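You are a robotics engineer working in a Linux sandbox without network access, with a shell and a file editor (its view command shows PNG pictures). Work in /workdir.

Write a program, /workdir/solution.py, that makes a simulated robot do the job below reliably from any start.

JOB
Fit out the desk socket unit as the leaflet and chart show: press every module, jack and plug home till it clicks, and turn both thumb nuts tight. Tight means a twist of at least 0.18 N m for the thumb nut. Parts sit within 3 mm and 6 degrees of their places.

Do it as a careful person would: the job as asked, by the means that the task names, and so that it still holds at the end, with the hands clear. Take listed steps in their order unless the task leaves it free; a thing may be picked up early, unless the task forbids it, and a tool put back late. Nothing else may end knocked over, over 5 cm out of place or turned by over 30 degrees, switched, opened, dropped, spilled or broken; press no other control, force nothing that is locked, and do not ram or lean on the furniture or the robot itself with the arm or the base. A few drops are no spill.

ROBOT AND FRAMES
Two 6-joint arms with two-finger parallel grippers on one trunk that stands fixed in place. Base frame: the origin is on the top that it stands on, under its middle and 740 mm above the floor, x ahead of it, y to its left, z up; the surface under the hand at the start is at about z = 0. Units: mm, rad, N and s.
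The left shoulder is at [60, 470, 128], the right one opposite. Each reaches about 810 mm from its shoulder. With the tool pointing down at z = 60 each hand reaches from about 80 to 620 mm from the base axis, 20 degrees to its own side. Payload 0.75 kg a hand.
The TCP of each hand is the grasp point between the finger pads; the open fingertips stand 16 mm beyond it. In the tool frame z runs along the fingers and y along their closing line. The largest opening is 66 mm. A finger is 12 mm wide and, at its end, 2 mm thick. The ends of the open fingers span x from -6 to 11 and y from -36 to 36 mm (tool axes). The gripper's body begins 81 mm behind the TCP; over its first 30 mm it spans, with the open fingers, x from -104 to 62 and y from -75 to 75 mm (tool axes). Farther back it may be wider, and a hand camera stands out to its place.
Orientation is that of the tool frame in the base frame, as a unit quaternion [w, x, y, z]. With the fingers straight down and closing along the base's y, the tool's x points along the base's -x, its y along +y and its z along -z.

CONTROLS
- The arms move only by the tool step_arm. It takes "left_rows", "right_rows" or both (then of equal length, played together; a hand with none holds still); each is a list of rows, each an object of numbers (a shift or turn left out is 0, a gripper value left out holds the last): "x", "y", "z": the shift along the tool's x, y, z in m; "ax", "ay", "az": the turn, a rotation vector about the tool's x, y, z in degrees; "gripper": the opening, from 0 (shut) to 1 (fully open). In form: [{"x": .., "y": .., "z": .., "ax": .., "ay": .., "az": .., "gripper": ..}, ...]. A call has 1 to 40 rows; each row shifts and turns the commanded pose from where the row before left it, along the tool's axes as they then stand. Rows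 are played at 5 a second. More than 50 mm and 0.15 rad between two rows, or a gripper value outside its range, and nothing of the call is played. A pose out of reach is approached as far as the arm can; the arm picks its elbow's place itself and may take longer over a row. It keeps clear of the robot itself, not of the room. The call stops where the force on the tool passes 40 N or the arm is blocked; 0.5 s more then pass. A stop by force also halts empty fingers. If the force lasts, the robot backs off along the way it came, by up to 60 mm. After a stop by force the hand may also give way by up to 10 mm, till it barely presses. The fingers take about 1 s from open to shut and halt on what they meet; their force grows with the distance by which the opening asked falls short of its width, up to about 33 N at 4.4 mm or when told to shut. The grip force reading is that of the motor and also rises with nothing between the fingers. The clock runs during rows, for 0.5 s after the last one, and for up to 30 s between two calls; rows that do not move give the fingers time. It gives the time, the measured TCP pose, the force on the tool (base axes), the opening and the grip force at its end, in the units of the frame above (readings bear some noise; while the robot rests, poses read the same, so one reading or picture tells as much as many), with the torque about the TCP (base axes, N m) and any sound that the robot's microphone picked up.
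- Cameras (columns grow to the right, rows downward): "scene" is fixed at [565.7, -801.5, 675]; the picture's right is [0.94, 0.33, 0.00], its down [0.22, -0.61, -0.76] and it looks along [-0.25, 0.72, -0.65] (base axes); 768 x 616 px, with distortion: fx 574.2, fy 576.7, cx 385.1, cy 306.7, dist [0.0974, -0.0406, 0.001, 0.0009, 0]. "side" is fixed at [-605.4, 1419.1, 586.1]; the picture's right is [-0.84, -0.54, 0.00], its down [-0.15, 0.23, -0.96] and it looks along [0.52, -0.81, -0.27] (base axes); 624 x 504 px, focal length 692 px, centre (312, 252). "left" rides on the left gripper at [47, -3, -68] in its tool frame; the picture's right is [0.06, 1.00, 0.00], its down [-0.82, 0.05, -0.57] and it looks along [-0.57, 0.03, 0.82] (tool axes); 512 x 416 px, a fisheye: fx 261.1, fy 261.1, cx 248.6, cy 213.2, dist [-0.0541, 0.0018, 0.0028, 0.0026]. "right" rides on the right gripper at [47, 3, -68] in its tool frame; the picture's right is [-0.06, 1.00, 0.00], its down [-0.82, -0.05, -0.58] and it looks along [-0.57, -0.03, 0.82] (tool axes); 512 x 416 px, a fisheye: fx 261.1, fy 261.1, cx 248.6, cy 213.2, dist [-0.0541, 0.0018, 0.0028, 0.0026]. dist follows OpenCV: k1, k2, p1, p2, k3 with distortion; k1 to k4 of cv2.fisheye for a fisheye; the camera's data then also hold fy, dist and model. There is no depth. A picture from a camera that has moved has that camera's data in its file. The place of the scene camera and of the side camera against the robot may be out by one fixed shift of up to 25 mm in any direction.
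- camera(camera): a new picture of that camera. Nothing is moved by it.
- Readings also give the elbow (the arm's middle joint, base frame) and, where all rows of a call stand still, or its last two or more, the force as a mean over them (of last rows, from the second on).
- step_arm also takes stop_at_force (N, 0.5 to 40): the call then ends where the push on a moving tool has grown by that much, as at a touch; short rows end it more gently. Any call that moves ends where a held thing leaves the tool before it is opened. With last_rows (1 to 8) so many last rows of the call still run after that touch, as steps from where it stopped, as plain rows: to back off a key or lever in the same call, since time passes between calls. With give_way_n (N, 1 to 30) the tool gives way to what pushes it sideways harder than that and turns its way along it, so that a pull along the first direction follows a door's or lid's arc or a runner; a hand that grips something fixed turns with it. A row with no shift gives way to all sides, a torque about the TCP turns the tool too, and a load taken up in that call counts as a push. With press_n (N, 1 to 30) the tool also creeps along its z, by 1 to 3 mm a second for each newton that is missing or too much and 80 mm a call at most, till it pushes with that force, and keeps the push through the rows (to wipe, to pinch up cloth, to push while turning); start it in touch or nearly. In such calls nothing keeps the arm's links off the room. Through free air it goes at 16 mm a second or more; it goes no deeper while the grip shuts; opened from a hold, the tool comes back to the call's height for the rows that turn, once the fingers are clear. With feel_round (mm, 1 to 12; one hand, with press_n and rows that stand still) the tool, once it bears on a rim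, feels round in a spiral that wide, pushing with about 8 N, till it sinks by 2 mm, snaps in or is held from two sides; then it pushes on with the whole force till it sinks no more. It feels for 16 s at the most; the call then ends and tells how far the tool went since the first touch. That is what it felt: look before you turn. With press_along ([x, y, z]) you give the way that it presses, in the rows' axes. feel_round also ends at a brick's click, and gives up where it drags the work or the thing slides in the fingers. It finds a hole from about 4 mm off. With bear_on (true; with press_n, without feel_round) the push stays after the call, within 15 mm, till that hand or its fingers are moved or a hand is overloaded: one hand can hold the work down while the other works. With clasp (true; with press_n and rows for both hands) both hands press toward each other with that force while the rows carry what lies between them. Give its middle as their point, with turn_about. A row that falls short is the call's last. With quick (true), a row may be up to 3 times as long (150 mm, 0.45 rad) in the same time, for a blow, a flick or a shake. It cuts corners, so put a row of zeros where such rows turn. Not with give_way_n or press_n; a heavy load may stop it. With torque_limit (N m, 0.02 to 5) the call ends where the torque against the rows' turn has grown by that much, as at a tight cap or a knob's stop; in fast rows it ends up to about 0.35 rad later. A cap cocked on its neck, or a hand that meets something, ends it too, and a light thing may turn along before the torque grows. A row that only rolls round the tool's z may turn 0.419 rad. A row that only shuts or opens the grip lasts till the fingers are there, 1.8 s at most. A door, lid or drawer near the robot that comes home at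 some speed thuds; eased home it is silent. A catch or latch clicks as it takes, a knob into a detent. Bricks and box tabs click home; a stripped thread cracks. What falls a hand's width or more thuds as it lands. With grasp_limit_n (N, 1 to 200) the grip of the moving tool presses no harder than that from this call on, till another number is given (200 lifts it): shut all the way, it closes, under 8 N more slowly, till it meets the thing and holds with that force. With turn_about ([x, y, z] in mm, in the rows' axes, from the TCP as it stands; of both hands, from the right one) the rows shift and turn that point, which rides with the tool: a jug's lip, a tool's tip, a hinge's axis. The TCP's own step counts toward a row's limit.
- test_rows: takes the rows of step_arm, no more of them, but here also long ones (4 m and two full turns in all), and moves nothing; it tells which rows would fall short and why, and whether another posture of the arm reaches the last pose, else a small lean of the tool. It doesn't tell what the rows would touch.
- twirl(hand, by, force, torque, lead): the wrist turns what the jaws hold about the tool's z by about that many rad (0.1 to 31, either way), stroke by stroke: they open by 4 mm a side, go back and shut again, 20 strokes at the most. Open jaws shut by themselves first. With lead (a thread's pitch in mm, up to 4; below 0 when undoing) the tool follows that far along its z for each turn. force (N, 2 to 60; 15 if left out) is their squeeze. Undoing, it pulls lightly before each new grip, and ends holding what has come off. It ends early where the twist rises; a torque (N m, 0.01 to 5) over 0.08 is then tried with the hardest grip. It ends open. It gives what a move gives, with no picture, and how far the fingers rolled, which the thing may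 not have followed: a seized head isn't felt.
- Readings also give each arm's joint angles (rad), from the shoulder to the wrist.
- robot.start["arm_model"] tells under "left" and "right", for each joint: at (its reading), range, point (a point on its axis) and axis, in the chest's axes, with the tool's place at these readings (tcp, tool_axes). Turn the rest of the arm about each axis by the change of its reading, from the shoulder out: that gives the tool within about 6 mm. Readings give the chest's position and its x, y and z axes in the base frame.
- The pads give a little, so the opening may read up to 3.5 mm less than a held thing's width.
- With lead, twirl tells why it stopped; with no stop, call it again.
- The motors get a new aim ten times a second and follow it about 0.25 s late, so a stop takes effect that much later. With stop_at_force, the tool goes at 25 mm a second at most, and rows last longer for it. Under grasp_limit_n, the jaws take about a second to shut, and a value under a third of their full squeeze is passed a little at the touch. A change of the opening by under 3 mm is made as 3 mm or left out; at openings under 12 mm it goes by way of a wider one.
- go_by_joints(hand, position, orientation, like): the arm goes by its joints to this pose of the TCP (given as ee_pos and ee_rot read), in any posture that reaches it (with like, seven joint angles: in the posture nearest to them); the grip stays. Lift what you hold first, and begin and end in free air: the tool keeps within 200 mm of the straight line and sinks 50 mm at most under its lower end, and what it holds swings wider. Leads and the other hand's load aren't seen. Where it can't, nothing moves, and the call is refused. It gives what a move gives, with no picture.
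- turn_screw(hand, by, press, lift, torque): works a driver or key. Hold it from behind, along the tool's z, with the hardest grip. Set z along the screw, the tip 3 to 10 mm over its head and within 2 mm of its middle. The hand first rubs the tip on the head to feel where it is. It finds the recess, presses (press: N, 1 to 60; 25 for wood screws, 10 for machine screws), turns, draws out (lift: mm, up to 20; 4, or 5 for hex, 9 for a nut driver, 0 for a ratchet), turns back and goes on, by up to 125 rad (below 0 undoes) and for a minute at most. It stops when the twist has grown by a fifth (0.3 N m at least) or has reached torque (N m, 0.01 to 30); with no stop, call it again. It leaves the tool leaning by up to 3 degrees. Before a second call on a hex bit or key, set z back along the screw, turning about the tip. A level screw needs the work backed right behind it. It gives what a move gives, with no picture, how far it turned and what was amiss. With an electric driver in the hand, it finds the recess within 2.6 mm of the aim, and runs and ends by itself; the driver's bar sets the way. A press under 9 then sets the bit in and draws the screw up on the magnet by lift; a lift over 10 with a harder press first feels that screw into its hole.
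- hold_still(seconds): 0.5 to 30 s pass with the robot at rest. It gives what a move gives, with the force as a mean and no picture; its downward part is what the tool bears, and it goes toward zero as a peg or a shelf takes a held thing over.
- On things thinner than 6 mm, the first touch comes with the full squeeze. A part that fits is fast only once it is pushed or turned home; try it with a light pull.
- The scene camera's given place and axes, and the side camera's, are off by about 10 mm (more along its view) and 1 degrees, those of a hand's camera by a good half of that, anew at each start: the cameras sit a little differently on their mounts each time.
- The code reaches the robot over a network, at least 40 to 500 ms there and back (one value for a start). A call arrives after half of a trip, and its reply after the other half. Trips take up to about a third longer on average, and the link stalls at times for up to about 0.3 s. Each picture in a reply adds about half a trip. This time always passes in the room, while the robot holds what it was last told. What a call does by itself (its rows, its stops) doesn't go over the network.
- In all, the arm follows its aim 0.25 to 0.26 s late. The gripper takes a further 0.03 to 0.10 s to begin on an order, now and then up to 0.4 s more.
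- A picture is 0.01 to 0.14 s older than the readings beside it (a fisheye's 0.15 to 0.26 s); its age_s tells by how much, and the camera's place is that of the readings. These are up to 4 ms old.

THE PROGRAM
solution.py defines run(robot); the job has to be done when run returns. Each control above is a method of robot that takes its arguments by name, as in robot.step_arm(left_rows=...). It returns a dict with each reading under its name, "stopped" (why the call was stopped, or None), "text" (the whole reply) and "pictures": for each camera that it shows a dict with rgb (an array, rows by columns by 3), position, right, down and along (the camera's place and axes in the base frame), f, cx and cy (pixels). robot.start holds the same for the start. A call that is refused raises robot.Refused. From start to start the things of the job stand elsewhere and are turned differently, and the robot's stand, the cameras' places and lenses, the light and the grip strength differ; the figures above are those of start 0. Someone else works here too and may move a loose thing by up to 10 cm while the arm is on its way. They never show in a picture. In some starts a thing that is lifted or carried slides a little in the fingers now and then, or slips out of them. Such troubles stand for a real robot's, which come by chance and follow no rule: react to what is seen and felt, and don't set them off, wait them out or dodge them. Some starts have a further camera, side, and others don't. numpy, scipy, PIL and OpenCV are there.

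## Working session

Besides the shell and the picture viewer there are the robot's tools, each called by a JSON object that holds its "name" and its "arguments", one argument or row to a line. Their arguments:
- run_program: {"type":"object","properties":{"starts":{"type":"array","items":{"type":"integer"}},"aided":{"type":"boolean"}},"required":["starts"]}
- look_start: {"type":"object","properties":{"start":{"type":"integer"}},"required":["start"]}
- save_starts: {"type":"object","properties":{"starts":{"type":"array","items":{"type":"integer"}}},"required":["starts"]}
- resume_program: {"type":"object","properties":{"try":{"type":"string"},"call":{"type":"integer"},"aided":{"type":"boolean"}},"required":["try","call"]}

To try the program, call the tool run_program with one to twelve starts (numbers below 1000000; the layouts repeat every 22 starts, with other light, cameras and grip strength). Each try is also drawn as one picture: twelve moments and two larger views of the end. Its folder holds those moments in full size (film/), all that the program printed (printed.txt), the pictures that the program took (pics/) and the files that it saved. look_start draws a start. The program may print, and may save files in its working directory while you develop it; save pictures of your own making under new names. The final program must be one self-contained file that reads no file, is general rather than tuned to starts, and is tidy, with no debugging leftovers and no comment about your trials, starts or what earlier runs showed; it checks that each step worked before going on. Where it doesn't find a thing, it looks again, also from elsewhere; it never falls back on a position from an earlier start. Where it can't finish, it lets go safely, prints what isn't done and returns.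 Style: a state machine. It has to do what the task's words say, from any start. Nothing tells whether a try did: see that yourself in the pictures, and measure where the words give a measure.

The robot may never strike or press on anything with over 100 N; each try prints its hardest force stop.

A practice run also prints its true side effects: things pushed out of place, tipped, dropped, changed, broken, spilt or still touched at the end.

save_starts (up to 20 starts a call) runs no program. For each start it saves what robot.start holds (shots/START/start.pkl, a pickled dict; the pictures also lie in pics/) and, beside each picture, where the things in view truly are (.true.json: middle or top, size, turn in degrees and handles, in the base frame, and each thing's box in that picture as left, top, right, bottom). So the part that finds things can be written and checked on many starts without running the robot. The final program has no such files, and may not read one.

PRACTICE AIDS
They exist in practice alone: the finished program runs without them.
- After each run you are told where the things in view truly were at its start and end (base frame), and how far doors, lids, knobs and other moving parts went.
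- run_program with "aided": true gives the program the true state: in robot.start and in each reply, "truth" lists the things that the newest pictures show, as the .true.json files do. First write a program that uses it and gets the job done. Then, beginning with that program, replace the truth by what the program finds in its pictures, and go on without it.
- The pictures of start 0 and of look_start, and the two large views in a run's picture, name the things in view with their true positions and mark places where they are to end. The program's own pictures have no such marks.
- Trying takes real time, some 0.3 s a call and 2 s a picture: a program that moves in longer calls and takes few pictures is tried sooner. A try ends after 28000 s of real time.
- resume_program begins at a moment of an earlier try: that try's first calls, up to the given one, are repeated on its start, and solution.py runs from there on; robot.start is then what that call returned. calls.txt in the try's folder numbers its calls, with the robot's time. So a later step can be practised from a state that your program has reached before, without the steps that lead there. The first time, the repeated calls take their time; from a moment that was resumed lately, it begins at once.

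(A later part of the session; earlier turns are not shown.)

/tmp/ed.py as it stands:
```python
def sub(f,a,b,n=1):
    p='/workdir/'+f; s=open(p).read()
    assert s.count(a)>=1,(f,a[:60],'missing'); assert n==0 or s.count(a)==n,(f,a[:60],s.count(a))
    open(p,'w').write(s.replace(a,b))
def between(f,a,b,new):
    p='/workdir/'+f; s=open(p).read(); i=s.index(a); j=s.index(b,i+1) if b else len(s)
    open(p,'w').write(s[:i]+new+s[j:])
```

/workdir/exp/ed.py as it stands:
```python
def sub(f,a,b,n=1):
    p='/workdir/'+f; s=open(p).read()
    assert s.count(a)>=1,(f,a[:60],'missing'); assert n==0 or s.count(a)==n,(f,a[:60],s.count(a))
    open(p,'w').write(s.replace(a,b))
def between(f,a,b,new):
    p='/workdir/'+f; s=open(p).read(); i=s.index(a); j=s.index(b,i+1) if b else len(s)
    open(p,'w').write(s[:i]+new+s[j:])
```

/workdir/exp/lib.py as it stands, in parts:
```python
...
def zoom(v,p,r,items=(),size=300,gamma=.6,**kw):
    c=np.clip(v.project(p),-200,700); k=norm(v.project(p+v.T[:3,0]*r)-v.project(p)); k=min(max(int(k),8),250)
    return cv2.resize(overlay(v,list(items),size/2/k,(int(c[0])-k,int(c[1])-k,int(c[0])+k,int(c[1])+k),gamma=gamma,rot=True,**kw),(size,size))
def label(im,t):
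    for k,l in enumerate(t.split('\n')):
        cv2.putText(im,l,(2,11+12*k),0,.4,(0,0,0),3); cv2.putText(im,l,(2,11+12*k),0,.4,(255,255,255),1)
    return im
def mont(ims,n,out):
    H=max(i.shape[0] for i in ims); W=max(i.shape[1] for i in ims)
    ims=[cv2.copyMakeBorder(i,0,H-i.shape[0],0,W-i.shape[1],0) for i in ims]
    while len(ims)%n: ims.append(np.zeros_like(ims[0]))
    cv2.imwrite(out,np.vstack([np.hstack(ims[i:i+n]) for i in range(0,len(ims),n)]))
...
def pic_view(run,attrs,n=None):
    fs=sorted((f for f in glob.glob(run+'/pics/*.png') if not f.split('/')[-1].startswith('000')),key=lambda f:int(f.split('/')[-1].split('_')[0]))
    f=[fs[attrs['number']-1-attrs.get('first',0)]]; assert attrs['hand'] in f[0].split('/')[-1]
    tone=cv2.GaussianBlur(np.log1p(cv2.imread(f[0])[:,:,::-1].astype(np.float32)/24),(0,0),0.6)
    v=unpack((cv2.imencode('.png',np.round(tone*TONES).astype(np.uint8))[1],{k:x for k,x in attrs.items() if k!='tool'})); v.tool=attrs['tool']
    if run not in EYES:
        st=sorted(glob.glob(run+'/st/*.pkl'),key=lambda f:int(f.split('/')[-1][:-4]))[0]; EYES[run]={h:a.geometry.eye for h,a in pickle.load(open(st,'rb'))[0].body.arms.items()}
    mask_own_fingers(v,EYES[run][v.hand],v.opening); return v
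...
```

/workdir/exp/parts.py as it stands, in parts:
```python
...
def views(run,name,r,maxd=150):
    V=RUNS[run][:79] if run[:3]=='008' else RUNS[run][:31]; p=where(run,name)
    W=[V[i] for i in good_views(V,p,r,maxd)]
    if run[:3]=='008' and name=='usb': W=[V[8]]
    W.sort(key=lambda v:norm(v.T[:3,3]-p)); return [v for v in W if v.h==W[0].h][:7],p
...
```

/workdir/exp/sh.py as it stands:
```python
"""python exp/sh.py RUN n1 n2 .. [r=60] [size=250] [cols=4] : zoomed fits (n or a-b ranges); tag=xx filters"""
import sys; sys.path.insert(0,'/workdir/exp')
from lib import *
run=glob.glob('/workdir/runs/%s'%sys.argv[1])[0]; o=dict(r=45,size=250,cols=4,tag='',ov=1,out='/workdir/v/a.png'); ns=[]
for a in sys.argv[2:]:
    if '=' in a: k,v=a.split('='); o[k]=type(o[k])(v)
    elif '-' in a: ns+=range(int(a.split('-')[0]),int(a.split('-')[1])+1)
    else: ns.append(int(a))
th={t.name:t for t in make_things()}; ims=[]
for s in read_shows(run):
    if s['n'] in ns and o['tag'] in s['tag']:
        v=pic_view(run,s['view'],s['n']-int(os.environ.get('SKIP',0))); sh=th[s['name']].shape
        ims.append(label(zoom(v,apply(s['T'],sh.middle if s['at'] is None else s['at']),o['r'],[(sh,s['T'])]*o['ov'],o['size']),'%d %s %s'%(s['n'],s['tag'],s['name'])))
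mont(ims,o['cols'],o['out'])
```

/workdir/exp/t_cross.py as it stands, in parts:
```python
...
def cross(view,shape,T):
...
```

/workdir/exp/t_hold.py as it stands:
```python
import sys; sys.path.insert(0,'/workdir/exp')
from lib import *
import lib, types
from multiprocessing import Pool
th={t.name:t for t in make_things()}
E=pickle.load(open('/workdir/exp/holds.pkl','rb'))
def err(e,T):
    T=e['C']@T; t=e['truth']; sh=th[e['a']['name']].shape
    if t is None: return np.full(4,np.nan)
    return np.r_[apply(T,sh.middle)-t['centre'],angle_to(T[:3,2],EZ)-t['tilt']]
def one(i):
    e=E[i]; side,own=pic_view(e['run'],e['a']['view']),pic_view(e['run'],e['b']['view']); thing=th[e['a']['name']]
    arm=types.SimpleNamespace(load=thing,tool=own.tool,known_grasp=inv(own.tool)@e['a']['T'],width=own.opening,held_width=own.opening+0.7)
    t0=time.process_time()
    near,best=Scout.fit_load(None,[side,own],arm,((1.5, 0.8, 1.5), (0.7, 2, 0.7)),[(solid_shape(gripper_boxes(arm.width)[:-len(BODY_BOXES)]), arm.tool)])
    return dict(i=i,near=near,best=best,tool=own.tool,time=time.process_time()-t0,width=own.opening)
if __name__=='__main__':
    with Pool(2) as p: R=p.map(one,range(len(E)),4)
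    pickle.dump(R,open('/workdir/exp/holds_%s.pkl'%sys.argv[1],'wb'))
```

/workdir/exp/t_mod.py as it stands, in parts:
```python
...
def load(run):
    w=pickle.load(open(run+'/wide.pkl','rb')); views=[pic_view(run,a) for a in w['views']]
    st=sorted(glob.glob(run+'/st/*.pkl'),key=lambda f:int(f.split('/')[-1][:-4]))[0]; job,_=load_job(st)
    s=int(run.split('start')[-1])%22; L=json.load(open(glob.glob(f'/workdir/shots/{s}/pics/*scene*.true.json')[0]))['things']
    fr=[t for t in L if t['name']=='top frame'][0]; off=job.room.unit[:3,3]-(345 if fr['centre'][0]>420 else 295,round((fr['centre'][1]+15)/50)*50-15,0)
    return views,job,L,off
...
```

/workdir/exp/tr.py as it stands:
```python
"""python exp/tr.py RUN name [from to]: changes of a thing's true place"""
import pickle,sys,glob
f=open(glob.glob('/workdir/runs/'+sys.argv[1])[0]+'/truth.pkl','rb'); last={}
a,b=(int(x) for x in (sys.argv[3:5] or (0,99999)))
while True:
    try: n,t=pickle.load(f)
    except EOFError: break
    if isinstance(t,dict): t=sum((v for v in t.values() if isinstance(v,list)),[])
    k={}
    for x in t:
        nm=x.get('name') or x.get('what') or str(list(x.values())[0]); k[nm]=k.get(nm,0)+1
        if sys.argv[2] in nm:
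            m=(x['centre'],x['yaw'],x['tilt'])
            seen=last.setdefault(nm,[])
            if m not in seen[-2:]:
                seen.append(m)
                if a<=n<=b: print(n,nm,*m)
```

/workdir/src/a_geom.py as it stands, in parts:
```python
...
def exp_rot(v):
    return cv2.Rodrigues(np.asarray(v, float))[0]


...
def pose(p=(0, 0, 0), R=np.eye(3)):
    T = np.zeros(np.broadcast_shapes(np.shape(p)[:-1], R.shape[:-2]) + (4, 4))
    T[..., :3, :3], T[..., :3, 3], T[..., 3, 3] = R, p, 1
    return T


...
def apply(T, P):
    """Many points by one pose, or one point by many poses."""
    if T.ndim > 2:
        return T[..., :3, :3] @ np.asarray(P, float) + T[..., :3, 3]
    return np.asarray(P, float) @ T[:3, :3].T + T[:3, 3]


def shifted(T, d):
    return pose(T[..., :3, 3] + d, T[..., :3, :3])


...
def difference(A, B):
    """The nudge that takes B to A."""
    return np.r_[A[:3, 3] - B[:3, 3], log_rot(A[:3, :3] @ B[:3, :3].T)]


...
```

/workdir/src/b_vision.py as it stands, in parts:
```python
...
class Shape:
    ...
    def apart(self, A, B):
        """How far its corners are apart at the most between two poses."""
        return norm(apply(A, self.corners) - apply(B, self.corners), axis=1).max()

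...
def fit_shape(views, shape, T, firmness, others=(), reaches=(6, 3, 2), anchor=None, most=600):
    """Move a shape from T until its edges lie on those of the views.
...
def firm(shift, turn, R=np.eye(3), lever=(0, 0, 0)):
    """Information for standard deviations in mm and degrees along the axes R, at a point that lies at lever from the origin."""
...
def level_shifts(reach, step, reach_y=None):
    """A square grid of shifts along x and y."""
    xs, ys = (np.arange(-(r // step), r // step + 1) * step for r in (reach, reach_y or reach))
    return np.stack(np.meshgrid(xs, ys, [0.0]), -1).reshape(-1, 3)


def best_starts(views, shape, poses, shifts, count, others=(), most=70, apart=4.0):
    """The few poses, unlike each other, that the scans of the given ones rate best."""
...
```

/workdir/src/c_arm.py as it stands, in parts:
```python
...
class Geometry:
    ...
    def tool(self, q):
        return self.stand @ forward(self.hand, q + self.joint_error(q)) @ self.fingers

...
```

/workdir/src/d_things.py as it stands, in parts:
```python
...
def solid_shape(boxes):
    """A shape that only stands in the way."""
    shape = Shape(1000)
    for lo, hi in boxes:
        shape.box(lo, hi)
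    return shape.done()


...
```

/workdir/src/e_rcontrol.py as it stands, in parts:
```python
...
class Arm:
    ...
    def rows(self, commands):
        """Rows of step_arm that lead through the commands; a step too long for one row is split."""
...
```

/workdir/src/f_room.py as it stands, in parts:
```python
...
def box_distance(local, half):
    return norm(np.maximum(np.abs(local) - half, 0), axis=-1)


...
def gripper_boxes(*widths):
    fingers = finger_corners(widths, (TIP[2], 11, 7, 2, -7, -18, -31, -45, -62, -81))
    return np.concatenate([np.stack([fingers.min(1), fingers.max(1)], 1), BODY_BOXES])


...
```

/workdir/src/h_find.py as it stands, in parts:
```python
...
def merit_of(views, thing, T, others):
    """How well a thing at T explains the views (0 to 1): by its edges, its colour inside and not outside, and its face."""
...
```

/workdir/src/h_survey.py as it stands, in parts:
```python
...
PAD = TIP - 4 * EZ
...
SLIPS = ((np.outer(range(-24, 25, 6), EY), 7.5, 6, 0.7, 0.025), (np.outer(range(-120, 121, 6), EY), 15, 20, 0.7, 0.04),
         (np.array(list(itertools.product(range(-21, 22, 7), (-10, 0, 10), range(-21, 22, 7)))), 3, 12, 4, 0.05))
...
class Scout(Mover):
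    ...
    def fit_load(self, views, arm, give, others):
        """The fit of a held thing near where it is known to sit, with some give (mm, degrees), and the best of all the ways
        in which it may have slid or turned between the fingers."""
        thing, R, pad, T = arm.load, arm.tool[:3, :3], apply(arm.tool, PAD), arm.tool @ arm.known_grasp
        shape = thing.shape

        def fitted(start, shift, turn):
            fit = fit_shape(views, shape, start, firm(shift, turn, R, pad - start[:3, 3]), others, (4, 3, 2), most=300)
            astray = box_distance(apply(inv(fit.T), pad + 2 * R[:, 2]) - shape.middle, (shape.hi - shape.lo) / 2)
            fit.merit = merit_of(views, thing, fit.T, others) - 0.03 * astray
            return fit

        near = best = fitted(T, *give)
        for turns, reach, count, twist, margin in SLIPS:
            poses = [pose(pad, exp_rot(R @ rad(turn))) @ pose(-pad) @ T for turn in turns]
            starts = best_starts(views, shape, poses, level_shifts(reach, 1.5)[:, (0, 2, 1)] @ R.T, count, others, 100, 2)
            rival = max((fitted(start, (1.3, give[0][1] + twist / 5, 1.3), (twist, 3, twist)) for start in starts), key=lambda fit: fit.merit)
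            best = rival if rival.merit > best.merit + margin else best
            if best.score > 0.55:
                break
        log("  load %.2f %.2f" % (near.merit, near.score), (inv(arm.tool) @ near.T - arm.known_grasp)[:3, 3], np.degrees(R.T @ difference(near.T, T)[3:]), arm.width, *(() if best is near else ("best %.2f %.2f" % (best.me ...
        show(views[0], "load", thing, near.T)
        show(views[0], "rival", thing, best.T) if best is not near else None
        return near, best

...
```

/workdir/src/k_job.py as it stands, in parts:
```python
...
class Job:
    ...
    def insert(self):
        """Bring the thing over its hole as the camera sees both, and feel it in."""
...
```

```bash
cd /workdir; cat > exp/t_hold_rep.py <<'E'
import sys; sys.path.insert(0,'/workdir/exp')
from t_hold import *
R=pickle.load(open('/workdir/exp/holds_%s.pkl'%sys.argv[1],'rb')); rows=[]
for r in R:
    e=E[r['i']]
    if e['truth'] is None: continue
    o,n,k=err(e,e['b']['T']),err(e,r['best'].T),err(e,e['a']['T']); rows.append((o,n,k))
    if len(sys.argv)>2 and (norm(n[:3])>3.2 or abs(n[3])>6):
        d=np.degrees(r['tool'][:3,:3].T@difference(r['best'].T,e['a']['T'])[3:])
        print(r['i'],e['run'][-11:],e['a']['n'],e['a']['name'][:9],'known %.1f %.0f old %.1f %.0f new %.1f %.0f'%(norm(k[:3]),k[3],norm(o[:3]),o[3],norm(n[:3]),n[3]),'near %.2f %.2f best %.2f %.2f'%(r['near'].merit,r['near'].score,r['best'].merit,r['best'].score),d.round(),'w %.1f'%r['width'])
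for k,name in enumerate(('old','new','known')):
    a=np.array([x[k] for x in rows]); d=norm(a[:,:3],axis=1); t=abs(a[:,3])
    print(name,'mean',np.median(a,0),'pos med %.1f p90 %.1f >3.2: %d | tilt med %.1f p90 %.1f >6: %d | either %d of %d'%(np.median(d),np.percentile(d,90),(d>3.2).sum(),np.median(t),np.percentile(t,90),(t>6).sum(),((d>3.2)|(t>6)).sum(),len(d)))
print('time %.1f'%np.mean([r['time'] for r in R]))
E
python exp/t_hold_rep.py a v
```

```text
7 034_start12 289 switch known 4.0 -15 old 3.8 -16 new 2.8 -18 near 0.45 0.25 best 0.50 0.26 [ 0. -6. -0.] w 45.9
39 034_start16 110 blank mod known 3.4 1 old 1.1 -0 new 12.9 2 near 0.28 0.27 best 0.56 0.31 [0. 7. 0.] w 46.9
61 034_start19 110 white soc known 1.4 1 old 1.2 0 new 9.8 23 near 0.39 0.44 best 0.50 0.23 [  0. -32.  -0.] w 46.4
78 034_start19 1296 charger known 26.9 -75 old 18.7 -41 new 18.6 -41 near 0.39 0.21 best 0.70 0.49 [ -0. -93.  -0.] w 34.9
79 034_start19 1379 charger known 22.4 -129 old 19.4 -128 new 18.9 -129 near 0.55 0.27 best 0.58 0.39 [-0.  2.  0.] w 21.8
105 035_start47 656 green jac known 9.5 -8 old 1.7 -8 new 9.4 -8 near 0.58 0.23 best 0.58 0.23 [ 0. -0.  0.] w 14.8
108 035_start47 1021 receiver known 1.2 0 old 1.0 -0 new 3.0 12 near 0.62 0.43 best 0.68 0.43 [-12.  -0.  -5.] w 14.8
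159 035_start61 743 yellow ja known 3.4 0 old 4.6 -0 new 3.4 -0 near 0.74 0.42 best 0.74 0.42 [ 0. -0.  0.] w 19.7
181 038_start67 1271 receiver known 2.4 -20 old 8.6 -35 new 3.2 -36 near 0.50 0.24 best 0.57 0.28 [ -0. -27.   0.] w 14.8
182 038_start67 1292 receiver known 11.3 -48 old 10.9 -48 new 10.9 -48 near 0.56 0.27 best 0.56 0.27 [-0. -1.  0.] w 14.8
183 038_start67 1302 receiver known 10.6 -49 old 13.4 -44 new 13.8 -64 near 0.56 0.29 best 0.61 0.40 [-20.  -7.  19.] w 14.8
184 038_start67 1320 receiver known 14.7 -52 old 1.2 2 new 2.6 7 near 0.37 0.19 best 0.57 0.34 [   0. -113.    0.] w 14.8
old mean [-0.1   0.17  0.5  -0.02] pos med 1.1 p90 2.4 >3.2: 12 | tilt med 0.4 p90 2.0 >6: 10 | either 15 of 233
new mean [-0.16  0.14  0.54  0.03] pos med 1.0 p90 1.9 >3.2: 8 | tilt med 0.5 p90 1.7 >6: 10 | either 12 of 233
known mean [-0.18  0.19  0.48 -0.1 ] pos med 2.1 p90 7.2 >3.2: 83 | tilt med 0.8 p90 8.1 >6: 28 | either 85 of 233
time 1.0
```

```bash
cd /workdir; cat > exp/t_hold_ask.py <<'E'
import sys; sys.path.insert(0,'/workdir/exp')
from t_hold import *
R=pickle.load(open('/workdir/exp/holds_%s.pkl'%sys.argv[1],'rb'))
def ask(T,tool): 
    y=T[:3,:3].T@tool[:3,1]; return math.degrees(math.acos(min(1,np.abs(y).max()))),np.abs(y).argmax()
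for r in R:
    e=E[r['i']]; a=[ask(T,r['tool'])[0] for T in (e['a']['T'],e['b']['T'],r['best'].T)]
    if max(a)>4.5:
        o,n=err(e,e['b']['T']),err(e,r['best'].T)
        print(r['i'],e['run'][-11:],e['a']['n'],e['a']['name'][:9],'askew known %.0f old %.0f new %.0f'%tuple(a),'| err old %.1f %.0f new %.1f %.0f'%(norm(o[:3]),o[3],norm(n[:3]),n[3]),'best %.2f %.2f'%(r['best'].merit,r['best'].score),'w %.1f'%r['width'])
E
python exp/t_hold_ask.py a
```

```text
0 /034_start1 863 safety pl askew known 1 old 1 new 25 | err old nan nan new nan nan best 0.77 0.50 w 32.5
1 /034_start1 870 safety pl askew known 1 old 1 new 25 | err old nan nan new nan nan best 0.77 0.50 w 32.4
2 /034_start1 888 safety pl askew known 1 old 1 new 27 | err old nan nan new nan nan best 0.76 0.52 w 31.8
3 /034_start1 895 safety pl askew known 1 old 1 new 29 | err old nan nan new nan nan best 0.78 0.54 w 31.8
42 034_start16 404 orange ja askew known 1 old 1 new 21 | err old 3.5 -18 new 0.9 -1 best 0.74 0.41 w 22.1
56 034_start18 1099 receiver askew known 0 old 0 new 7 | err old 1.7 1 new 1.9 1 best 0.65 0.47 w 10.8
100 035_start46 1113 charger askew known 1 old 1 new 8 | err old 0.9 1 new 1.1 0 best 0.73 0.50 w 22.8
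101 035_start46 1170 receiver askew known 0 old 6 new 0 | err old 1.2 4 new 2.4 3 best 0.66 0.41 w 11.1
102 035_start46 1185 receiver askew known 6 old 6 new 3 | err old 1.6 5 new 1.2 0 best 0.71 0.48 w 11.1
108 035_start47 1021 receiver askew known 0 old 0 new 13 | err old 1.0 -0 new 3.0 12 best 0.68 0.43 w 14.8
178 038_start67 1061 safety pl askew known 1 old 30 new 31 | err old nan nan new nan nan best 0.79 0.50 w 32.6
179 038_start67 1242 receiver askew known 0 old 16 new 0 | err old 1.4 -16 new 1.5 0 best 0.58 0.41 w 14.8
180 038_start67 1252 receiver askew known 16 old 17 new 3 | err old 1.2 -16 new 1.9 -0 best 0.64 0.48 w 14.8
181 038_start67 1271 receiver askew known 16 old 16 new 16 | err old 8.6 -35 new 3.2 -36 best 0.57 0.28 w 14.8
182 038_start67 1292 receiver askew known 16 old 16 new 16 | err old 10.9 -48 new 10.9 -48 best 0.56 0.27 w 14.8
183 038_start67 1302 receiver askew known 16 old 16 new 32 | err old 13.4 -44 new 13.8 -64 best 0.61 0.40 w 14.8
184 038_start67 1320 receiver askew known 16 old 16 new 16 | err old 1.2 2 new 2.6 7 best 0.57 0.34 w 14.8
188 038_start71 380 purple ja askew known 1 old 27 new 27 | err old 1.9 1 new 1.8 0 best 0.82 0.58 w 22.3
196 038_start73 948 receiver askew known 0 old 0 new 12 | err old 1.4 -3 new 1.3 1 best 0.73 0.48 w 11.0
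217 038_start81 1040 receiver askew known 0 old 6 new 1 | err old 0.7 -3 new 0.6 -0 best 0.59 0.37 w 30.1
220 038_start82 290 orange ja askew known 1 old 25 new 22 | err old 1.6 2 new 0.8 1 best 0.72 0.39 w 22.2
221 038_start82 297 orange ja askew known 26 old 26 new 26 | err old 2.1 3 new 2.8 3 best 0.68 0.35 w 22.2
225 038_start82 1079 left thum askew known 0 old 12 new 0 | err old nan nan new nan nan best 0.75 0.52 w 24.6
226 038_start82 1095 left thum askew known 12 old 24 new 7 | err old nan nan new nan nan best 0.73 0.50 w 24.2
227 038_start82 1111 left thum askew known 24 old 24 new 3 | err old nan nan new nan nan best 0.80 0.57 w 24.2
228 038_start82 1127 left thum askew known 24 old 24 new 20 | err old nan nan new nan nan best 0.75 0.53 w 24.2
229 038_start82 1146 left thum askew known 24 old 24 new 36 | err old nan nan new nan nan best 0.73 0.47 w 24.2
230 038_start82 1156 left thum askew known 24 old 24 new 26 | err old nan nan new nan nan best 0.72 0.46 w 24.2
231 038_start82 1166 left thum askew known 24 old 24 new 34 | err old nan nan new nan nan best 0.70 0.40 w 24.2
232 038_start82 1185 left thum askew known 24 old 20 new 33 | err old nan nan new nan nan best 0.73 0.50 w 24.2
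233 038_start82 1204 left thum askew known 20 old 21 new 17 | err old nan nan new nan nan best 0.72 0.41 w 24.2
234 038_start82 1221 left thum askew known 21 old 20 new 17 | err old nan nan new nan nan best 0.73 0.46 w 24.2
235 038_start82 1240 left thum askew known 20 old 13 new 5 | err old nan nan new nan nan best 0.73 0.46 w 24.2
```

```bash
cd /workdir; python - <<'E'
import sys; sys.path.insert(0,'exp')
from ed import *
sub('src/h_survey.py','''        for turns, reach, count, twist, margin in SLIPS:
            poses = [pose(pad, exp_rot(R @ rad(turn))) @ pose(-pad) @ T for turn in turns]
            starts = best_starts(views, shape, poses, level_shifts(reach, 1.5)[:, (0, 2, 1)] @ R.T, count, others, 100, 2)
''','''        square = abs(arm.width + 0.5 - arm.held_width) < 1.2 and np.abs(arm.known_grasp[1, :3]).max() > 0.995
        for turns, reach, count, twist, margin in SLIPS[:2] if square else SLIPS:
            poses, shifts = [pose(pad, exp_rot(R @ rad(turn))) @ pose(-pad) @ T for turn in turns], level_shifts(reach, 1.5)[:, (0, 2, 1)] @ R.T
            starts = [S for some in {(views[0],), tuple(views)} for S in best_starts(some, shape, poses, shifts, count, others, 100, 2)]
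''')
sub('exp/t_hold.py','''held_width=own.opening+0.7)''','''held_width=min((s[2] for s in thing.kind.sites),key=lambda w:abs(w-own.opening-0.5)))
    if abs(arm.held_width-arm.width-0.5)<1.2:
        G=arm.known_grasp; k=np.abs(G[1,:3]).argmax(); c=G[:3,k]*np.sign(G[1,k])
        if c[1]<0.995:
            G=pose(PAD,exp_rot(np.cross(c,EY)))@pose(-PAD)@G; arm.known_grasp=shifted(G,-EY*apply(G,thing.shape.middle)[1])''')
E
time python exp/t_hold.py b;  python exp/t_hold_rep.py b v
cat > exp/t_hold_sh.py <<'E'
import sys; sys.path.insert(0,'/workdir/exp')
from t_hold import *
R=pickle.load(open('/workdir/exp/holds_%s.pkl'%sys.argv[1],'rb')); ims=[]
for i in map(int,sys.argv[2:]):
    e=E[i]; sh=th[e['a']['name']].shape
    for T,tag in ((e['b']['T'],'old'),(R[i]['best'].T,'new')):
        for s in (e['a'],e['b']): ims.append(label(zoom(pic_view(e['run'],s['view']),apply(R[i]['tool'],TIP),sh.radius+16,[(sh,T)],220),'%d %s'%(i,tag)))
mont(ims,4,'/workdir/v/a.png')
E
```

```text
7 034_start12 289 switch known 4.0 -15 old 3.8 -16 new 5.8 -16 near 0.45 0.25 best 0.55 0.24 [ 0. -1. -0.] w 45.9
39 034_start16 110 blank mod known 3.4 1 old 1.1 -0 new 12.9 2 near 0.28 0.27 best 0.56 0.31 [0. 7. 0.] w 46.9
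61 034_start19 110 white soc known 1.4 1 old 1.2 0 new 9.8 23 near 0.39 0.44 best 0.50 0.23 [  0. -32.  -0.] w 46.4
78 034_start19 1296 charger known 26.9 -75 old 18.7 -41 new 18.1 -40 near 0.39 0.21 best 0.72 0.52 [  0. -93.  -0.] w 34.9
79 034_start19 1379 charger known 22.4 -129 old 19.4 -128 new 18.9 -129 near 0.55 0.27 best 0.59 0.41 [-0.  3.  0.] w 21.8
105 035_start47 656 green jac known 9.5 -8 old 1.7 -8 new 9.4 -8 near 0.58 0.23 best 0.58 0.23 [ 0. -0.  0.] w 14.8
159 035_start61 743 yellow ja known 3.4 0 old 4.6 -0 new 3.4 -0 near 0.74 0.42 best 0.74 0.42 [ 0. -0.  0.] w 19.7
181 038_start67 1271 receiver known 2.4 -20 old 8.6 -35 new 7.5 -23 near 0.50 0.32 best 0.60 0.36 [ 14. -26.   8.] w 14.8
182 038_start67 1292 receiver known 11.3 -48 old 10.9 -48 new 11.0 -34 near 0.57 0.28 best 0.57 0.28 [12.  1. 10.] w 14.8
183 038_start67 1302 receiver known 10.6 -49 old 13.4 -44 new 9.8 -37 near 0.62 0.36 best 0.62 0.36 [12. -2. 11.] w 14.8
184 038_start67 1320 receiver known 14.7 -52 old 1.2 2 new 3.4 13 near 0.44 0.31 best 0.61 0.35 [  18. -114.    5.] w 14.8
old mean [-0.1   0.17  0.5  -0.02] pos med 1.1 p90 2.4 >3.2: 12 | tilt med 0.4 p90 2.0 >6: 10 | either 15 of 233
new mean [-0.17  0.14  0.57  0.03] pos med 1.0 p90 1.8 >3.2: 11 | tilt med 0.5 p90 2.0 >6: 9 | either 11 of 233
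known mean [-0.18  0.19  0.48 -0.1 ] pos med 2.1 p90 7.2 >3.2: 83 | tilt med 0.8 p90 8.1 >6: 28 | either 85 of 233
time 0.9
real	2m5.304s
user	4m2.207s
sys	0m4.338s
```

```bash
cd /workdir; python exp/t_hold_sh.py b 7 39 61 78 105 182
```

```text
(no output)
```

View /workdir/v/a.png

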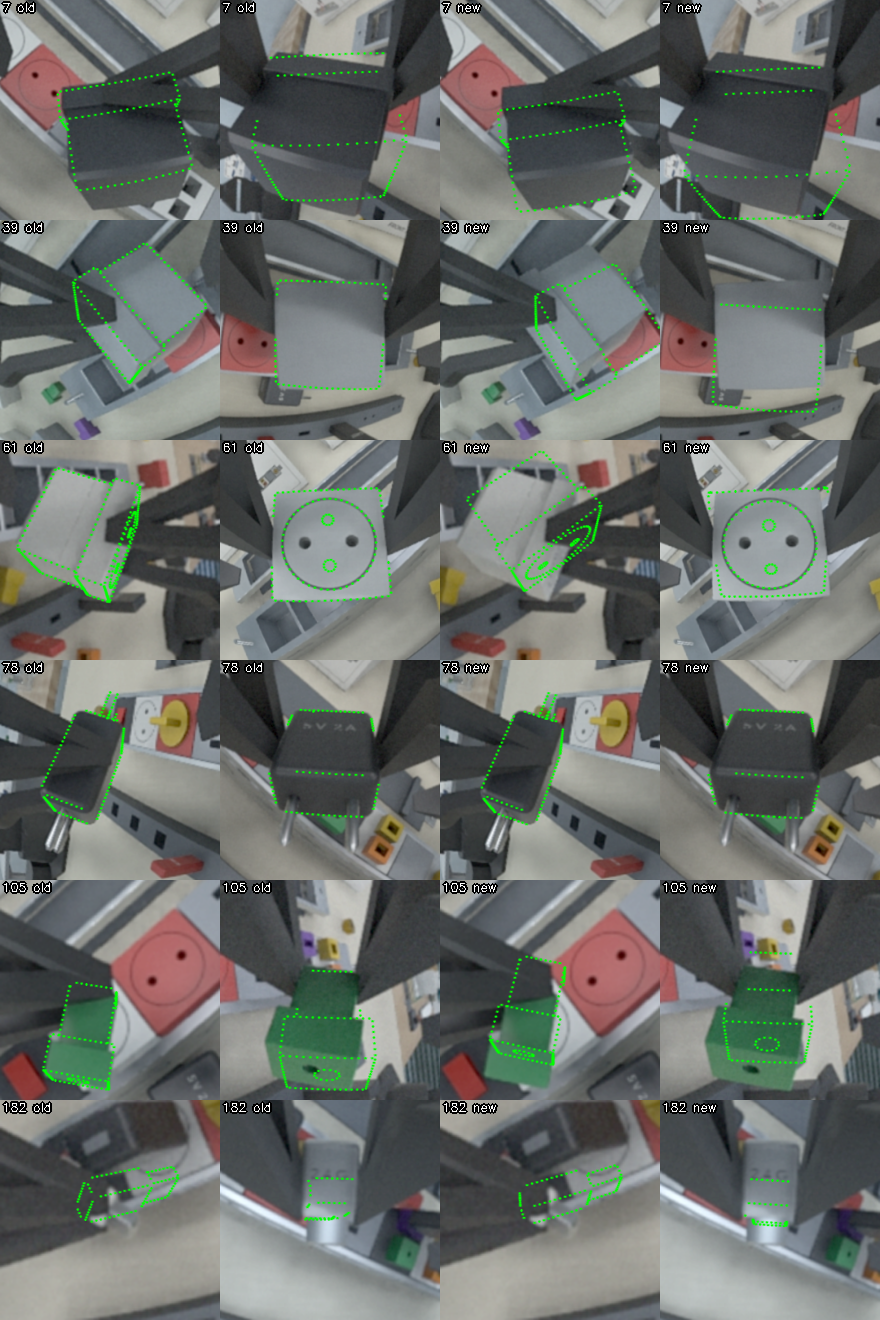

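```bash
cd /workdir; cat > exp/t_hold2.py <<'E'
import sys; sys.path.insert(0,'/workdir/exp')
from t_hold import *
import copy
def one(i):
    e=E[i]; views=[pic_view(e['run'],e['a']['view']),pic_view(e['run'],e['b']['view'])]; thing=copy.copy(th[e['a']['name']]); shape=thing.shape=copy.copy(thing.shape); shape.faces=[]
    tool=views[1].tool; width=views[1].opening; R=tool[:3,:3]; pad=apply(tool,PAD); T=e['a']['T']
    held=min((s[2] for s in thing.kind.sites),key=lambda w:abs(w-width-0.5))
    others=[(solid_shape(gripper_boxes(width)[:-len(BODY_BOXES)]), tool)]
    G=inv(tool)@T; k=np.abs(G[1,:3]).argmax(); c=G[:3,k]*np.sign(G[1,k]); Q=T
    if c[1]<0.998:
        G=pose(PAD,exp_rot(np.cross(c,EY)))@pose(-PAD)@G; Q=tool@shifted(G,-EY*apply(G,shape.middle)[1])
    out=[]
    def fitted(start,shift,turn,level,src):
        fit=fit_shape(views,shape,start,firm(shift,turn,R,pad-start[:3,3]),others,(4,3,2),most=300)
        astray=box_distance(apply(inv(fit.T),pad+2*R[:,2])-shape.middle,(shape.hi-shape.lo)/2)
        own=[fit_shape([v],shape,fit.T,firm(0.7,0.2),others,reaches=(3,),most=200) for v in views]
        out.append(dict(T=fit.T,score=fit.score,seen=fit.seen,merit=merit_of(views,thing,fit.T,others),each=[merit_of([v],thing,fit.T,others) for v in views],scores=[f.score for f in own],seens=[f.seen for f in own],astray=astray,level=level,src=src,apart=shape.apart(fit.T,T)))
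    fitted(T,(1.5,0.8,1.5),(0.7,2,0.7),-1,0)
    base=Q
    for level,(turns,reach,count,twist,margin) in enumerate(SLIPS):
        poses=[pose(pad,exp_rot(R@rad(turn)))@pose(-pad)@base for turn in turns]; shifts=level_shifts(reach,1.5)[:,(0,2,1)]@R.T
        for src,some in enumerate((views,views[:1],views[1:])):
            for S in best_starts(some,shape,poses,shifts,count,others,100,2): fitted(S,(1.3,0.8+twist/5,1.3),(twist,3,twist),level,src)
        if level==1:
            base2=max(out,key=lambda c:c['merit']+c['score']/2-0.03*c['astray'])['T']
    if shape.apart(base2,base)>3:
        turns,reach,count,twist,margin=SLIPS[2]; poses=[pose(pad,exp_rot(R@rad(turn)))@pose(-pad)@base2 for turn in turns]
        for S in best_starts(views,shape,poses,level_shifts(reach,1.5)[:,(0,2,1)]@R.T,count,others,100,2): fitted(S,(1.3,0.8+twist/5,1.3),(twist,3,twist),3,0)
    return dict(i=i,cands=out,tool=tool,width=width,held=held)
if __name__=='__main__':
    with Pool(2) as p: R=p.map(one,range(len(E)),4)
    pickle.dump(R,open('/workdir/exp/holds_c.pkl','wb'))
E
time timeout 570 python exp/t_hold2.py
```

```text
real	7m15.263s
user	14m16.688s
sys	0m4.456s
```

```bash
cd /workdir; cat > exp/t_hold3.py <<'E'
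import sys; sys.path.insert(0,'/workdir/exp')
from t_hold import *
R=[r for r in pickle.load(open('/workdir/exp/holds_c.pkl','rb')) if r['i'] not in (78,79)]
for r in R:
    e=E[r['i']]
    for c in r['cands']:
        c['err']=err(e,c['T']); y=c['T'][:3,:3].T@r['tool'][:3,1]; c['ask']=math.degrees(math.acos(min(1,np.abs(y).max())))
        if 'nut' in e['a']['name']: c['ask']=math.degrees(math.asin(abs(y[2])))
        c['bad']=bool(norm(c['err'][:3])>3.2 or abs(c['err'][3])>5.5)
    r['nominal']=abs(r['width']+0.5-r['held'])<1.2
def pick(r,f,ok=lambda c:True): return max(filter(ok,r['cands']),key=lambda c:f(c,r))
def test(name,f,ok=lambda c:True,v=False):
    P=[(r,pick(r,f,ok)) for r in R]; T=[(r,c) for r,c in P if E[r['i']]['truth']]
    d=np.array([norm(c['err'][:3]) for r,c in T]); t=np.array([abs(c['err'][3]) for r,c in T])
    print(name,'p50 %.2f p90 %.2f tilt p90 %.2f'%(np.median(d),np.percentile(d,90),np.percentile(t,90)),'bad',[r['i'] for r,c in T if c['bad']],'nut askew',[r['i'] for r,c in P if 'nut' in E[r['i']]['a']['name'] and c['ask']>6])
    if v:
        for r,c in T:
            if c['bad']:
                good=[x for x in r['cands'] if not x['bad']]
                fm=lambda c:'L%d s%d m%.2f sc%.2f each %.2f %.2f sc %.2f %.2f astray %.1f ask %.0f ap %.0f e %.1f %.0f'%(c['level'],c['src'],c['merit'],c['score'],*c['each'],*c['scores'],c['astray'],c['ask'],c['apart'],norm(c['err'][:3]),c['err'][3])
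                print('  ',r['i'],fm(c)); print('      ',fm(max(good,key=lambda c:f(c,r))) if good else 'no good one')
if __name__=='__main__':
    M={-1:0,0:0.025,1:0.04,2:0.05,3:0.05}
    print('no good cand',[r['i'] for r in R if E[r['i']]['truth'] and all(c['bad'] for c in r['cands'])])
    test('merit',lambda c,r:c['merit']-0.03*c['astray']-M[c['level']])
    test('merit joint only',lambda c,r:c['merit']-0.03*c['astray']-M[c['level']],lambda c:c['src']==0)
    for a in (0,0.04,0.08):
        pen=lambda c,r:0.03*c['astray']+M[c['level']]+a*r['nominal']*(c['ask']>5)
        test('a%.2f merit'%a,lambda c,r:c['merit']-pen(c,r))
        test('a%.2f each'%a,lambda c,r:np.mean(c['each'])-pen(c,r))
        test('a%.2f each+score'%a,lambda c,r:0.7*np.mean(c['each'])+0.3*c['score']-pen(c,r))
        test('a%.2f merit+score'%a,lambda c,r:0.7*c['merit']+0.3*c['score']-pen(c,r),v=a==0.04)
E
python exp/t_hold3.py
```

```text
no good cand [182, 183]
merit p50 1.02 p90 1.80 tilt p90 1.32 bad [5, 48, 57, 108, 159, 181, 182, 183, 184] nut askew []
merit joint only p50 1.00 p90 1.75 tilt p90 1.37 bad [57, 108, 159, 181, 182, 183, 184] nut askew []
a0.00 merit p50 1.02 p90 1.80 tilt p90 1.32 bad [5, 48, 57, 108, 159, 181, 182, 183, 184] nut askew []
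a0.00 each p50 1.03 p90 1.80 tilt p90 1.37 bad [48, 159, 180, 181, 182, 183, 184] nut askew []
a0.00 each+score p50 1.02 p90 1.78 tilt p90 1.32 bad [48, 159, 181, 182, 183, 184] nut askew []
a0.00 merit+score p50 1.01 p90 1.78 tilt p90 1.27 bad [5, 57, 159, 181, 182, 183, 184] nut askew []
a0.04 merit p50 1.02 p90 1.78 tilt p90 1.35 bad [5, 48, 56, 57, 159, 181, 182, 183, 184] nut askew []
a0.04 each p50 1.02 p90 1.79 tilt p90 1.39 bad [48, 56, 159, 165, 180, 181, 182, 183, 184] nut askew []
a0.04 each+score p50 1.02 p90 1.74 tilt p90 1.36 bad [48, 56, 159, 181, 182, 183, 184] nut askew []
a0.04 merit+score p50 1.00 p90 1.74 tilt p90 1.35 bad [5, 56, 57, 159, 181, 182, 183, 184] nut askew []
   5 L0 s2 m0.66 sc0.44 each 0.51 0.75 sc 0.34 0.64 astray 0.0 ask 0 ap 6 e 4.2 -4
       L2 s0 m0.68 sc0.48 each 0.58 0.73 sc 0.50 0.61 astray 0.0 ask 2 ap 2 e 1.5 -1
   56 L2 s0 m0.68 sc0.48 each 0.62 0.69 sc 0.46 0.60 astray 1.7 ask 4 ap 5 e 1.5 -7
       L2 s0 m0.67 sc0.47 each 0.62 0.67 sc 0.53 0.57 astray 0.5 ask 7 ap 4 e 1.9 1
   57 L3 s0 m0.67 sc0.42 each 0.00 0.67 sc 0.17 0.58 astray 0.0 ask 15 ap 34 e 18.5 -39
       L-1 s0 m0.59 sc0.31 each 0.62 0.53 sc 0.50 0.25 astray 0.0 ask 0 ap 0 e 2.0 2
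   159 L-1 s0 m0.74 sc0.42 each 0.83 0.63 sc 0.72 0.30 astray 0.0 ask 0 ap 1 e 3.4 -0
       L0 s0 m0.71 sc0.37 each 0.65 0.74 sc 0.40 0.53 astray 0.0 ask 0 ap 5 e 1.9 0
   181 L1 s2 m0.63 sc0.44 each 0.56 0.75 sc 0.41 0.80 astray 0.0 ask 0 ap 15 e 9.4 -24
       L2 s0 m0.62 sc0.46 each 0.63 0.57 sc 0.54 0.55 astray 0.0 ask 3 ap 8 e 1.4 -4
   182 L0 s2 m0.58 sc0.34 each 0.53 0.62 sc 0.37 0.49 astray 0.0 ask 0 ap 15 e 4.4 -36
       no good one
   183 L2 s0 m0.61 sc0.44 each 0.56 0.63 sc 0.51 0.50 astray 0.2 ask 23 ap 10 e 14.0 -54
       no good one
   184 L1 s0 m0.61 sc0.35 each 0.57 0.59 sc 0.52 0.45 astray 0.0 ask 0 ap 44 e 3.4 13
       L1 s0 m0.59 sc0.36 each 0.60 0.55 sc 0.48 0.37 astray 0.0 ask 0 ap 39 e 0.7 2
a0.08 merit p50 1.02 p90 1.78 tilt p90 1.35 bad [5, 7, 48, 56, 159, 181, 182, 183, 184] nut askew []
a0.08 each p50 1.02 p90 1.78 tilt p90 1.39 bad [7, 48, 56, 159, 165, 180, 181, 182, 183, 184] nut askew []
a0.08 each+score p50 1.02 p90 1.72 tilt p90 1.36 bad [7, 48, 56, 159, 181, 182, 183, 184] nut askew []
a0.08 merit+score p50 1.00 p90 1.72 tilt p90 1.35 bad [5, 7, 56, 159, 181, 182, 183, 184] nut askew []
```

```bash
cd /workdir; cat > exp/t_hold4.py <<'E'
from t_hold3 import *
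M={-1:0,0:0.025,1:0.04,2:0.05,3:0.05}
pen=lambda c,r:0.03*c['astray']+M[c['level']]
for nm,ok in (('joint',lambda c:c['src']==0 and c['level']<3),('joint+L3',lambda c:c['src']==0),('joint+side',lambda c:c['src']<2 and c['level']<3)):
    test(nm+' each',lambda c,r:np.mean(c['each'])-pen(c,r),ok)
    test(nm+' each+.3score',lambda c,r:0.7*np.mean(c['each'])+0.3*c['score']-pen(c,r),ok)
    test(nm+' each+.5score',lambda c,r:0.5*np.mean(c['each'])+0.5*c['score']-pen(c,r),ok)
    test(nm+' each+score/2',lambda c,r:np.mean(c['each'])+0.5*c['score']-pen(c,r),ok)
f=lambda c,r:0.7*np.mean(c['each'])+0.3*c['score']-pen(c,r)
P=[pick(r,f,lambda c:c['src']==0 and c['level']<3) for r in R]
print(np.percentile([c['score'] for c in P],(0,2,5,10,25,50,75)), [(r['i'],round(c['score'],2),c['bad']) for r,c in zip(R,P) if c['score']<0.38])
print([(r['i'],round(c['score'],2),round(c['apart'])) for r,c in zip(R,P) if c['bad']])
E
cd exp; python t_hold4.py
```

```text
joint each p50 1.00 p90 1.79 tilt p90 1.46 bad [105, 159, 180, 181, 182, 183, 184] nut askew []
joint each+.3score p50 0.99 p90 1.77 tilt p90 1.39 bad [105, 159, 181, 182, 183, 184] nut askew []
joint each+.5score p50 0.99 p90 1.74 tilt p90 1.39 bad [105, 159, 181, 182, 183, 184] nut askew []
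joint each+score/2 p50 0.97 p90 1.72 tilt p90 1.39 bad [105, 159, 181, 182, 183, 184] nut askew []
joint+L3 each p50 1.00 p90 1.78 tilt p90 1.39 bad [159, 180, 181, 182, 183, 184] nut askew []
joint+L3 each+.3score p50 1.00 p90 1.72 tilt p90 1.37 bad [159, 181, 182, 183, 184] nut askew []
joint+L3 each+.5score p50 0.98 p90 1.70 tilt p90 1.38 bad [159, 181, 182, 183, 184] nut askew []
joint+L3 each+score/2 p50 0.99 p90 1.70 tilt p90 1.39 bad [159, 181, 182, 183, 184] nut askew []
joint+side each p50 1.01 p90 1.79 tilt p90 1.46 bad [105, 159, 180, 181, 182, 183, 184] nut askew []
joint+side each+.3score p50 1.00 p90 1.78 tilt p90 1.37 bad [105, 159, 181, 182, 183, 184] nut askew []
joint+side each+.5score p50 0.99 p90 1.76 tilt p90 1.37 bad [105, 159, 181, 182, 183, 184] nut askew []
joint+side each+score/2 p50 0.99 p90 1.76 tilt p90 1.39 bad [105, 159, 180, 181, 182, 183, 184] nut askew []
[0.23 0.35 0.39 0.41 0.46 0.5  0.55] [(7, np.float64(0.35), False), (57, np.float64(0.31), False), (58, np.float64(0.32), False), (96, np.float64(0.34), False), (105, np.float64(0.23), True), (114, np.float64(0.33), False), (167, np.float64(0.37), False), (184, np.float64(0.35), True), (219, np.float64(0.38), False), (224, np.float64(0.38), False), (252, np.float64(0.34), False), (253, np.float64(0.38), False)]
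[(105, np.float64(0.23), 0), (159, np.float64(0.42), 1), (181, np.float64(0.42), 16), (182, np.float64(0.48), 18), (183, np.float64(0.44), 10), (184, np.float64(0.35), 44)]
```

```bash
cd /workdir; W=130 ./lg 038_start67 64 235 'off|place|host|reached|APPROACH|TAKE|DECIDE|RECOVER|TEXT|touch|CHOOSE' | awk '/dragged/{l=$0;n++;next} {if(n){print l" (x"n")";n=0} print}' | head -90; python exp/tr.py 038_start67 receiver 60 240 | cut -d' ' -f1,4- | tr '\n' ';'
```

```text
64   frame 0.78/1109/12/-0 0.78/1109/12/-0
64   board 0.70
64   board 0.78
64   unit [346.5 -14.6 0.0] ((safety plug, 0.62), (receiver, 0.62))
64   seek 30 ((safety plug, 0.79, [356.0 -238.0 14.0]), (receiver, 0.65, [349.0 -101.0 9.0]))
64   seek 30 ((receiver, 0.68, [348.0 -101.0 9.0]))
64   drag 18.4 for inf
64   DRAG receiver
66   lying 0.69 0.68 [0.2 1.1 0.0 -0.0 0.0 -2.2]
76   dragged [0.2 0.1 -0.8] [-0.6 1.0 9.1] (x3)
78   drag 17.4 for 14.4
78   pick 14.4 right site 1.8 11.5 open 18.1 tilt 3 skew 0 [353.3 -111.0 9.3]
80   lying 0.67 0.60 [-1.8 1.4 0.0 -0.0 0.1 1.0]
80   drag 17.6 for 27.7
80   DRAG receiver
82   lying 0.50 0.54 [0.2 -0.4 -0.0 -0.0 -0.0 0.3]
92   dragged [-0.5 -0.3 -1.0] [2.5 3.8 0.3] (x2)
94   drag 17.4 for 14.6
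94   pick 14.6 right site 1.8 11.5 open 18.1 tilt 3 skew 0 [352.5 -111.3 9.3]
96   lying 0.64 0.55 [-0.3 -0.4 0.1 -0.0 0.1 1.6]
96   drag 17.0 for 19.8
96   DRAG receiver
98   lying 0.48 0.48 [0.5 0.5 -0.0 -0.0 -0.0 -1.9]
98   TROUBLE it is no longer there
101   SEEK receiver
101   seek 0 ((receiver, 0.00, None))
103   seek 1 ((receiver, 0.00, None))
105   seek 2 ((receiver, 0.68, [352.0 -111.0 9.0]))
105   seek 2 ((receiver, 0.68, [352.0 -111.0 9.0]))
105   drag 17.3 for 21.1
105   DRAG receiver
107   lying 0.72 0.69 [-0.1 -0.0 -0.1 -0.0 -0.0 0.2]
121   dragged [-0.3 0.6 -0.7] [-1.1 3.7 6.9] (x7)
123   drag 17.1 for 14.0
123   pick 14.0 right site 1.8 11.5 open 18.1 tilt 3 skew 0 [353.2 -111.1 9.1]
125   lying 0.57 0.40 [-0.1 -0.1 0.0 -0.0 0.1 1.5]
125   drag 17.7 for 19.5
125   DRAG receiver
127   lying 0.71 0.60 [0.5 0.2 0.1 0.0 0.0 -0.1]
137   dragged [0.2 0.4 -0.7] [2.2 2.1 9.5] (x3)
139   drag 17.5 for 14.5
139   pick 14.5 right site 1.8 11.5 open 18.1 tilt 3 skew 0 [353.1 -110.9 9.1]
141   lying 0.59 0.46 [-0.3 0.7 -0.0 0.0 0.1 1.0]
141   drag 17.6 for 21.1
141   DRAG receiver
143   lying 0.70 0.63 [-0.5 0.1 -0.1 0.0 -0.0 -0.5]
153   dragged [-0.2 -1.1 -0.4] [-0.1 0.8 5.3] (x3)
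155   drag 17.5 for 14.4
155   pick 14.4 right site 1.8 11.5 open 18.1 tilt 2 skew 0 [352.7 -110.9 9.1]
157   lying 0.55 0.46 [-0.9 -1.4 0.0 0.0 0.1 0.5]
157   drag 17.1 for 21.1
157   DRAG receiver
159   lying 0.71 0.67 [0.1 -0.0 -0.1 0.0 -0.0 0.1]
170   dragged [-0.3 -0.9 -0.3] [3.3 4.1 0.9] (x3)
172   drag 17.0 for 13.9
172   pick 13.9 right site 1.8 11.5 open 18.1 tilt 2 skew 0 [352.8 -111.2 9.1]
174   lying 0.55 0.48 [-0.7 -1.8 -0.0 0.0 0.1 -0.1]
174   drag 17.3 for 18.1
174   DRAG receiver
176   lying 0.65 0.53 [-0.4 -0.1 0.0 0.1 0.0 -0.6]
184   dragged [0.2 -0.1 -0.3] [-3.4 -4.6 3.8] (x1)
186   drag 17.2 for 14.1
186   pick 14.1 right site 1.8 11.5 open 18.1 tilt 2 skew 0 [353.2 -111.0 9.0]
188   lying 0.59 0.48 [-0.1 -1.1 0.0 0.0 0.1 0.1]
188   pick 15.4 right site 1.8 11.5 open 18.1 tilt 2 skew 0 [353.1 -112.1 9.0]
191   lying 0.52 0.50 [-0.7 0.2 0.1 0.0 0.0 -1.2]
196   shut 10.9 11.5 [0.8 -0.7 -0.3]
198   load 0.60 0.44 [-0.1 -0.1 0.0] [0.0 0.0 0.1] 10.9 best 0.77 0.82 [1.9 0.1 -0.8] [-0.0 -9.3 -0.1]
198   CHECK_HOLD receiver
201   load 0.66 0.57 [0.2 -0.2 -0.1] [0.1 0.6 0.1] 10.9
202   load 0.73 0.59 [0.1 0.1 0.1] [-0.0 0.4 -0.1] 10.9
203   next 1.2 right tilt 91
203   SET_DOWN receiver
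203   down at [170.0 -310.0 4.0] [-1.0 0.0 0.0]
205   load 0.73 0.54 [0.5 0.0 0.2] [-0.0 0.3 0.0] 10.9
208   down [0.5 0.8 -0.5] [0.1 -0.9 3.3]
211   pick 4.4 left site 38.5 46.8 open 62.8 tilt 15 skew 0 [423.9 232.9 21.3]
214   lying 0.75 0.57 [-0.0 -0.4 -0.3 0.0 0.2 1.1]
214   pick 4.3 left site 38.5 46.8 open 62.8 tilt 15 skew 0 [423.9 232.5 21.0]
217   lying 0.58 0.46 [-0.2 -0.0 -0.4 -0.0 0.3 -1.2]
219   shut 45.7 46.8 [1.1 -1.2 -0.6]
221   load 0.55 0.75 [-0.0 -0.1 -0.4] [0.1 -0.4 0.1] 45.7
221   next 4.2 left tilt 15
221   SET_DOWN blank module
221   down at [180.0 10.0 21.0] [0.0 0.0 1.0]
223   load 0.74 0.63 [0.1 -0.0 -0.5] [0.1 -0.3 -0.0] 45.7
226   down [-0.7 -0.7 0.2] [0.5 -0.7 -0.7]
229   pick 0.9 right site 38.5 46.8 open 62.8 tilt 15 skew 0 [179.4 9.3 21.0]
232   lying 0.77 0.55 [-0.2 0.3 -0.1 0.0 -0.1 -0.1]
232   pick 0.8 right site 38.5 46.8 open 62.8 tilt 15 skew 0 [179.2 9.7 20.9]
74 [350.0, -107.0, 8.0] 92.0 90;75 [350.0, -109.0, 8.0] 92.0 90;76 [350.0, -110.0, 8.0] 92.0 90;88 [351.0, -109.0, 8.0] 92.0 90;89 [351.0, -108.0, 8.0] 92.0 90;91 [351.0, -108.0, 8.0] 91.0 90;92 [351.0, -111.0, 8.0] 91.0 90;93 [351.0, -112.0, 8.0] 91.0 90;115 [351.0, -111.0, 8.0] 90.0 90;120 [351.0, -111.0, 8.0] 91.0 90;136 [351.0, -110.0, 8.0] 89.0 90;152 [351.0, -111.0, 8.0] 89.0 90;153 [351.0, -113.0, 8.0] 90.0 90;165 [351.0, -112.0, 8.0] 90.0 90;170 [351.0, -114.0, 8.0] 90.0 90;182 [351.0, -113.0, 8.0] 90.0 90;194 [351.0, -111.0, 8.0] 89.0 89;195 [351.0, -112.0, 8.0] 89.0 89;197 [351.0, -112.0, 69.0] 89.0 89;199 [340.0, 4.0, 119.0] 118.0 92;203 [340.0, 4.0, 120.0] 118.0 92;204 [168.0, -310.0, 54.0] 0.0 91;207 [168.0, -310.0, 13.0] 0.0 91;208 [168.0, -309.0, 4.0] 0.0 90;
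```

```bash
cd /workdir; python exp/sh.py 038_start82 743 759 776 795 986 747 763 781 800 991 size=230 cols=5 r=20 ov=0 tag=l
```

```text
(no output)
```

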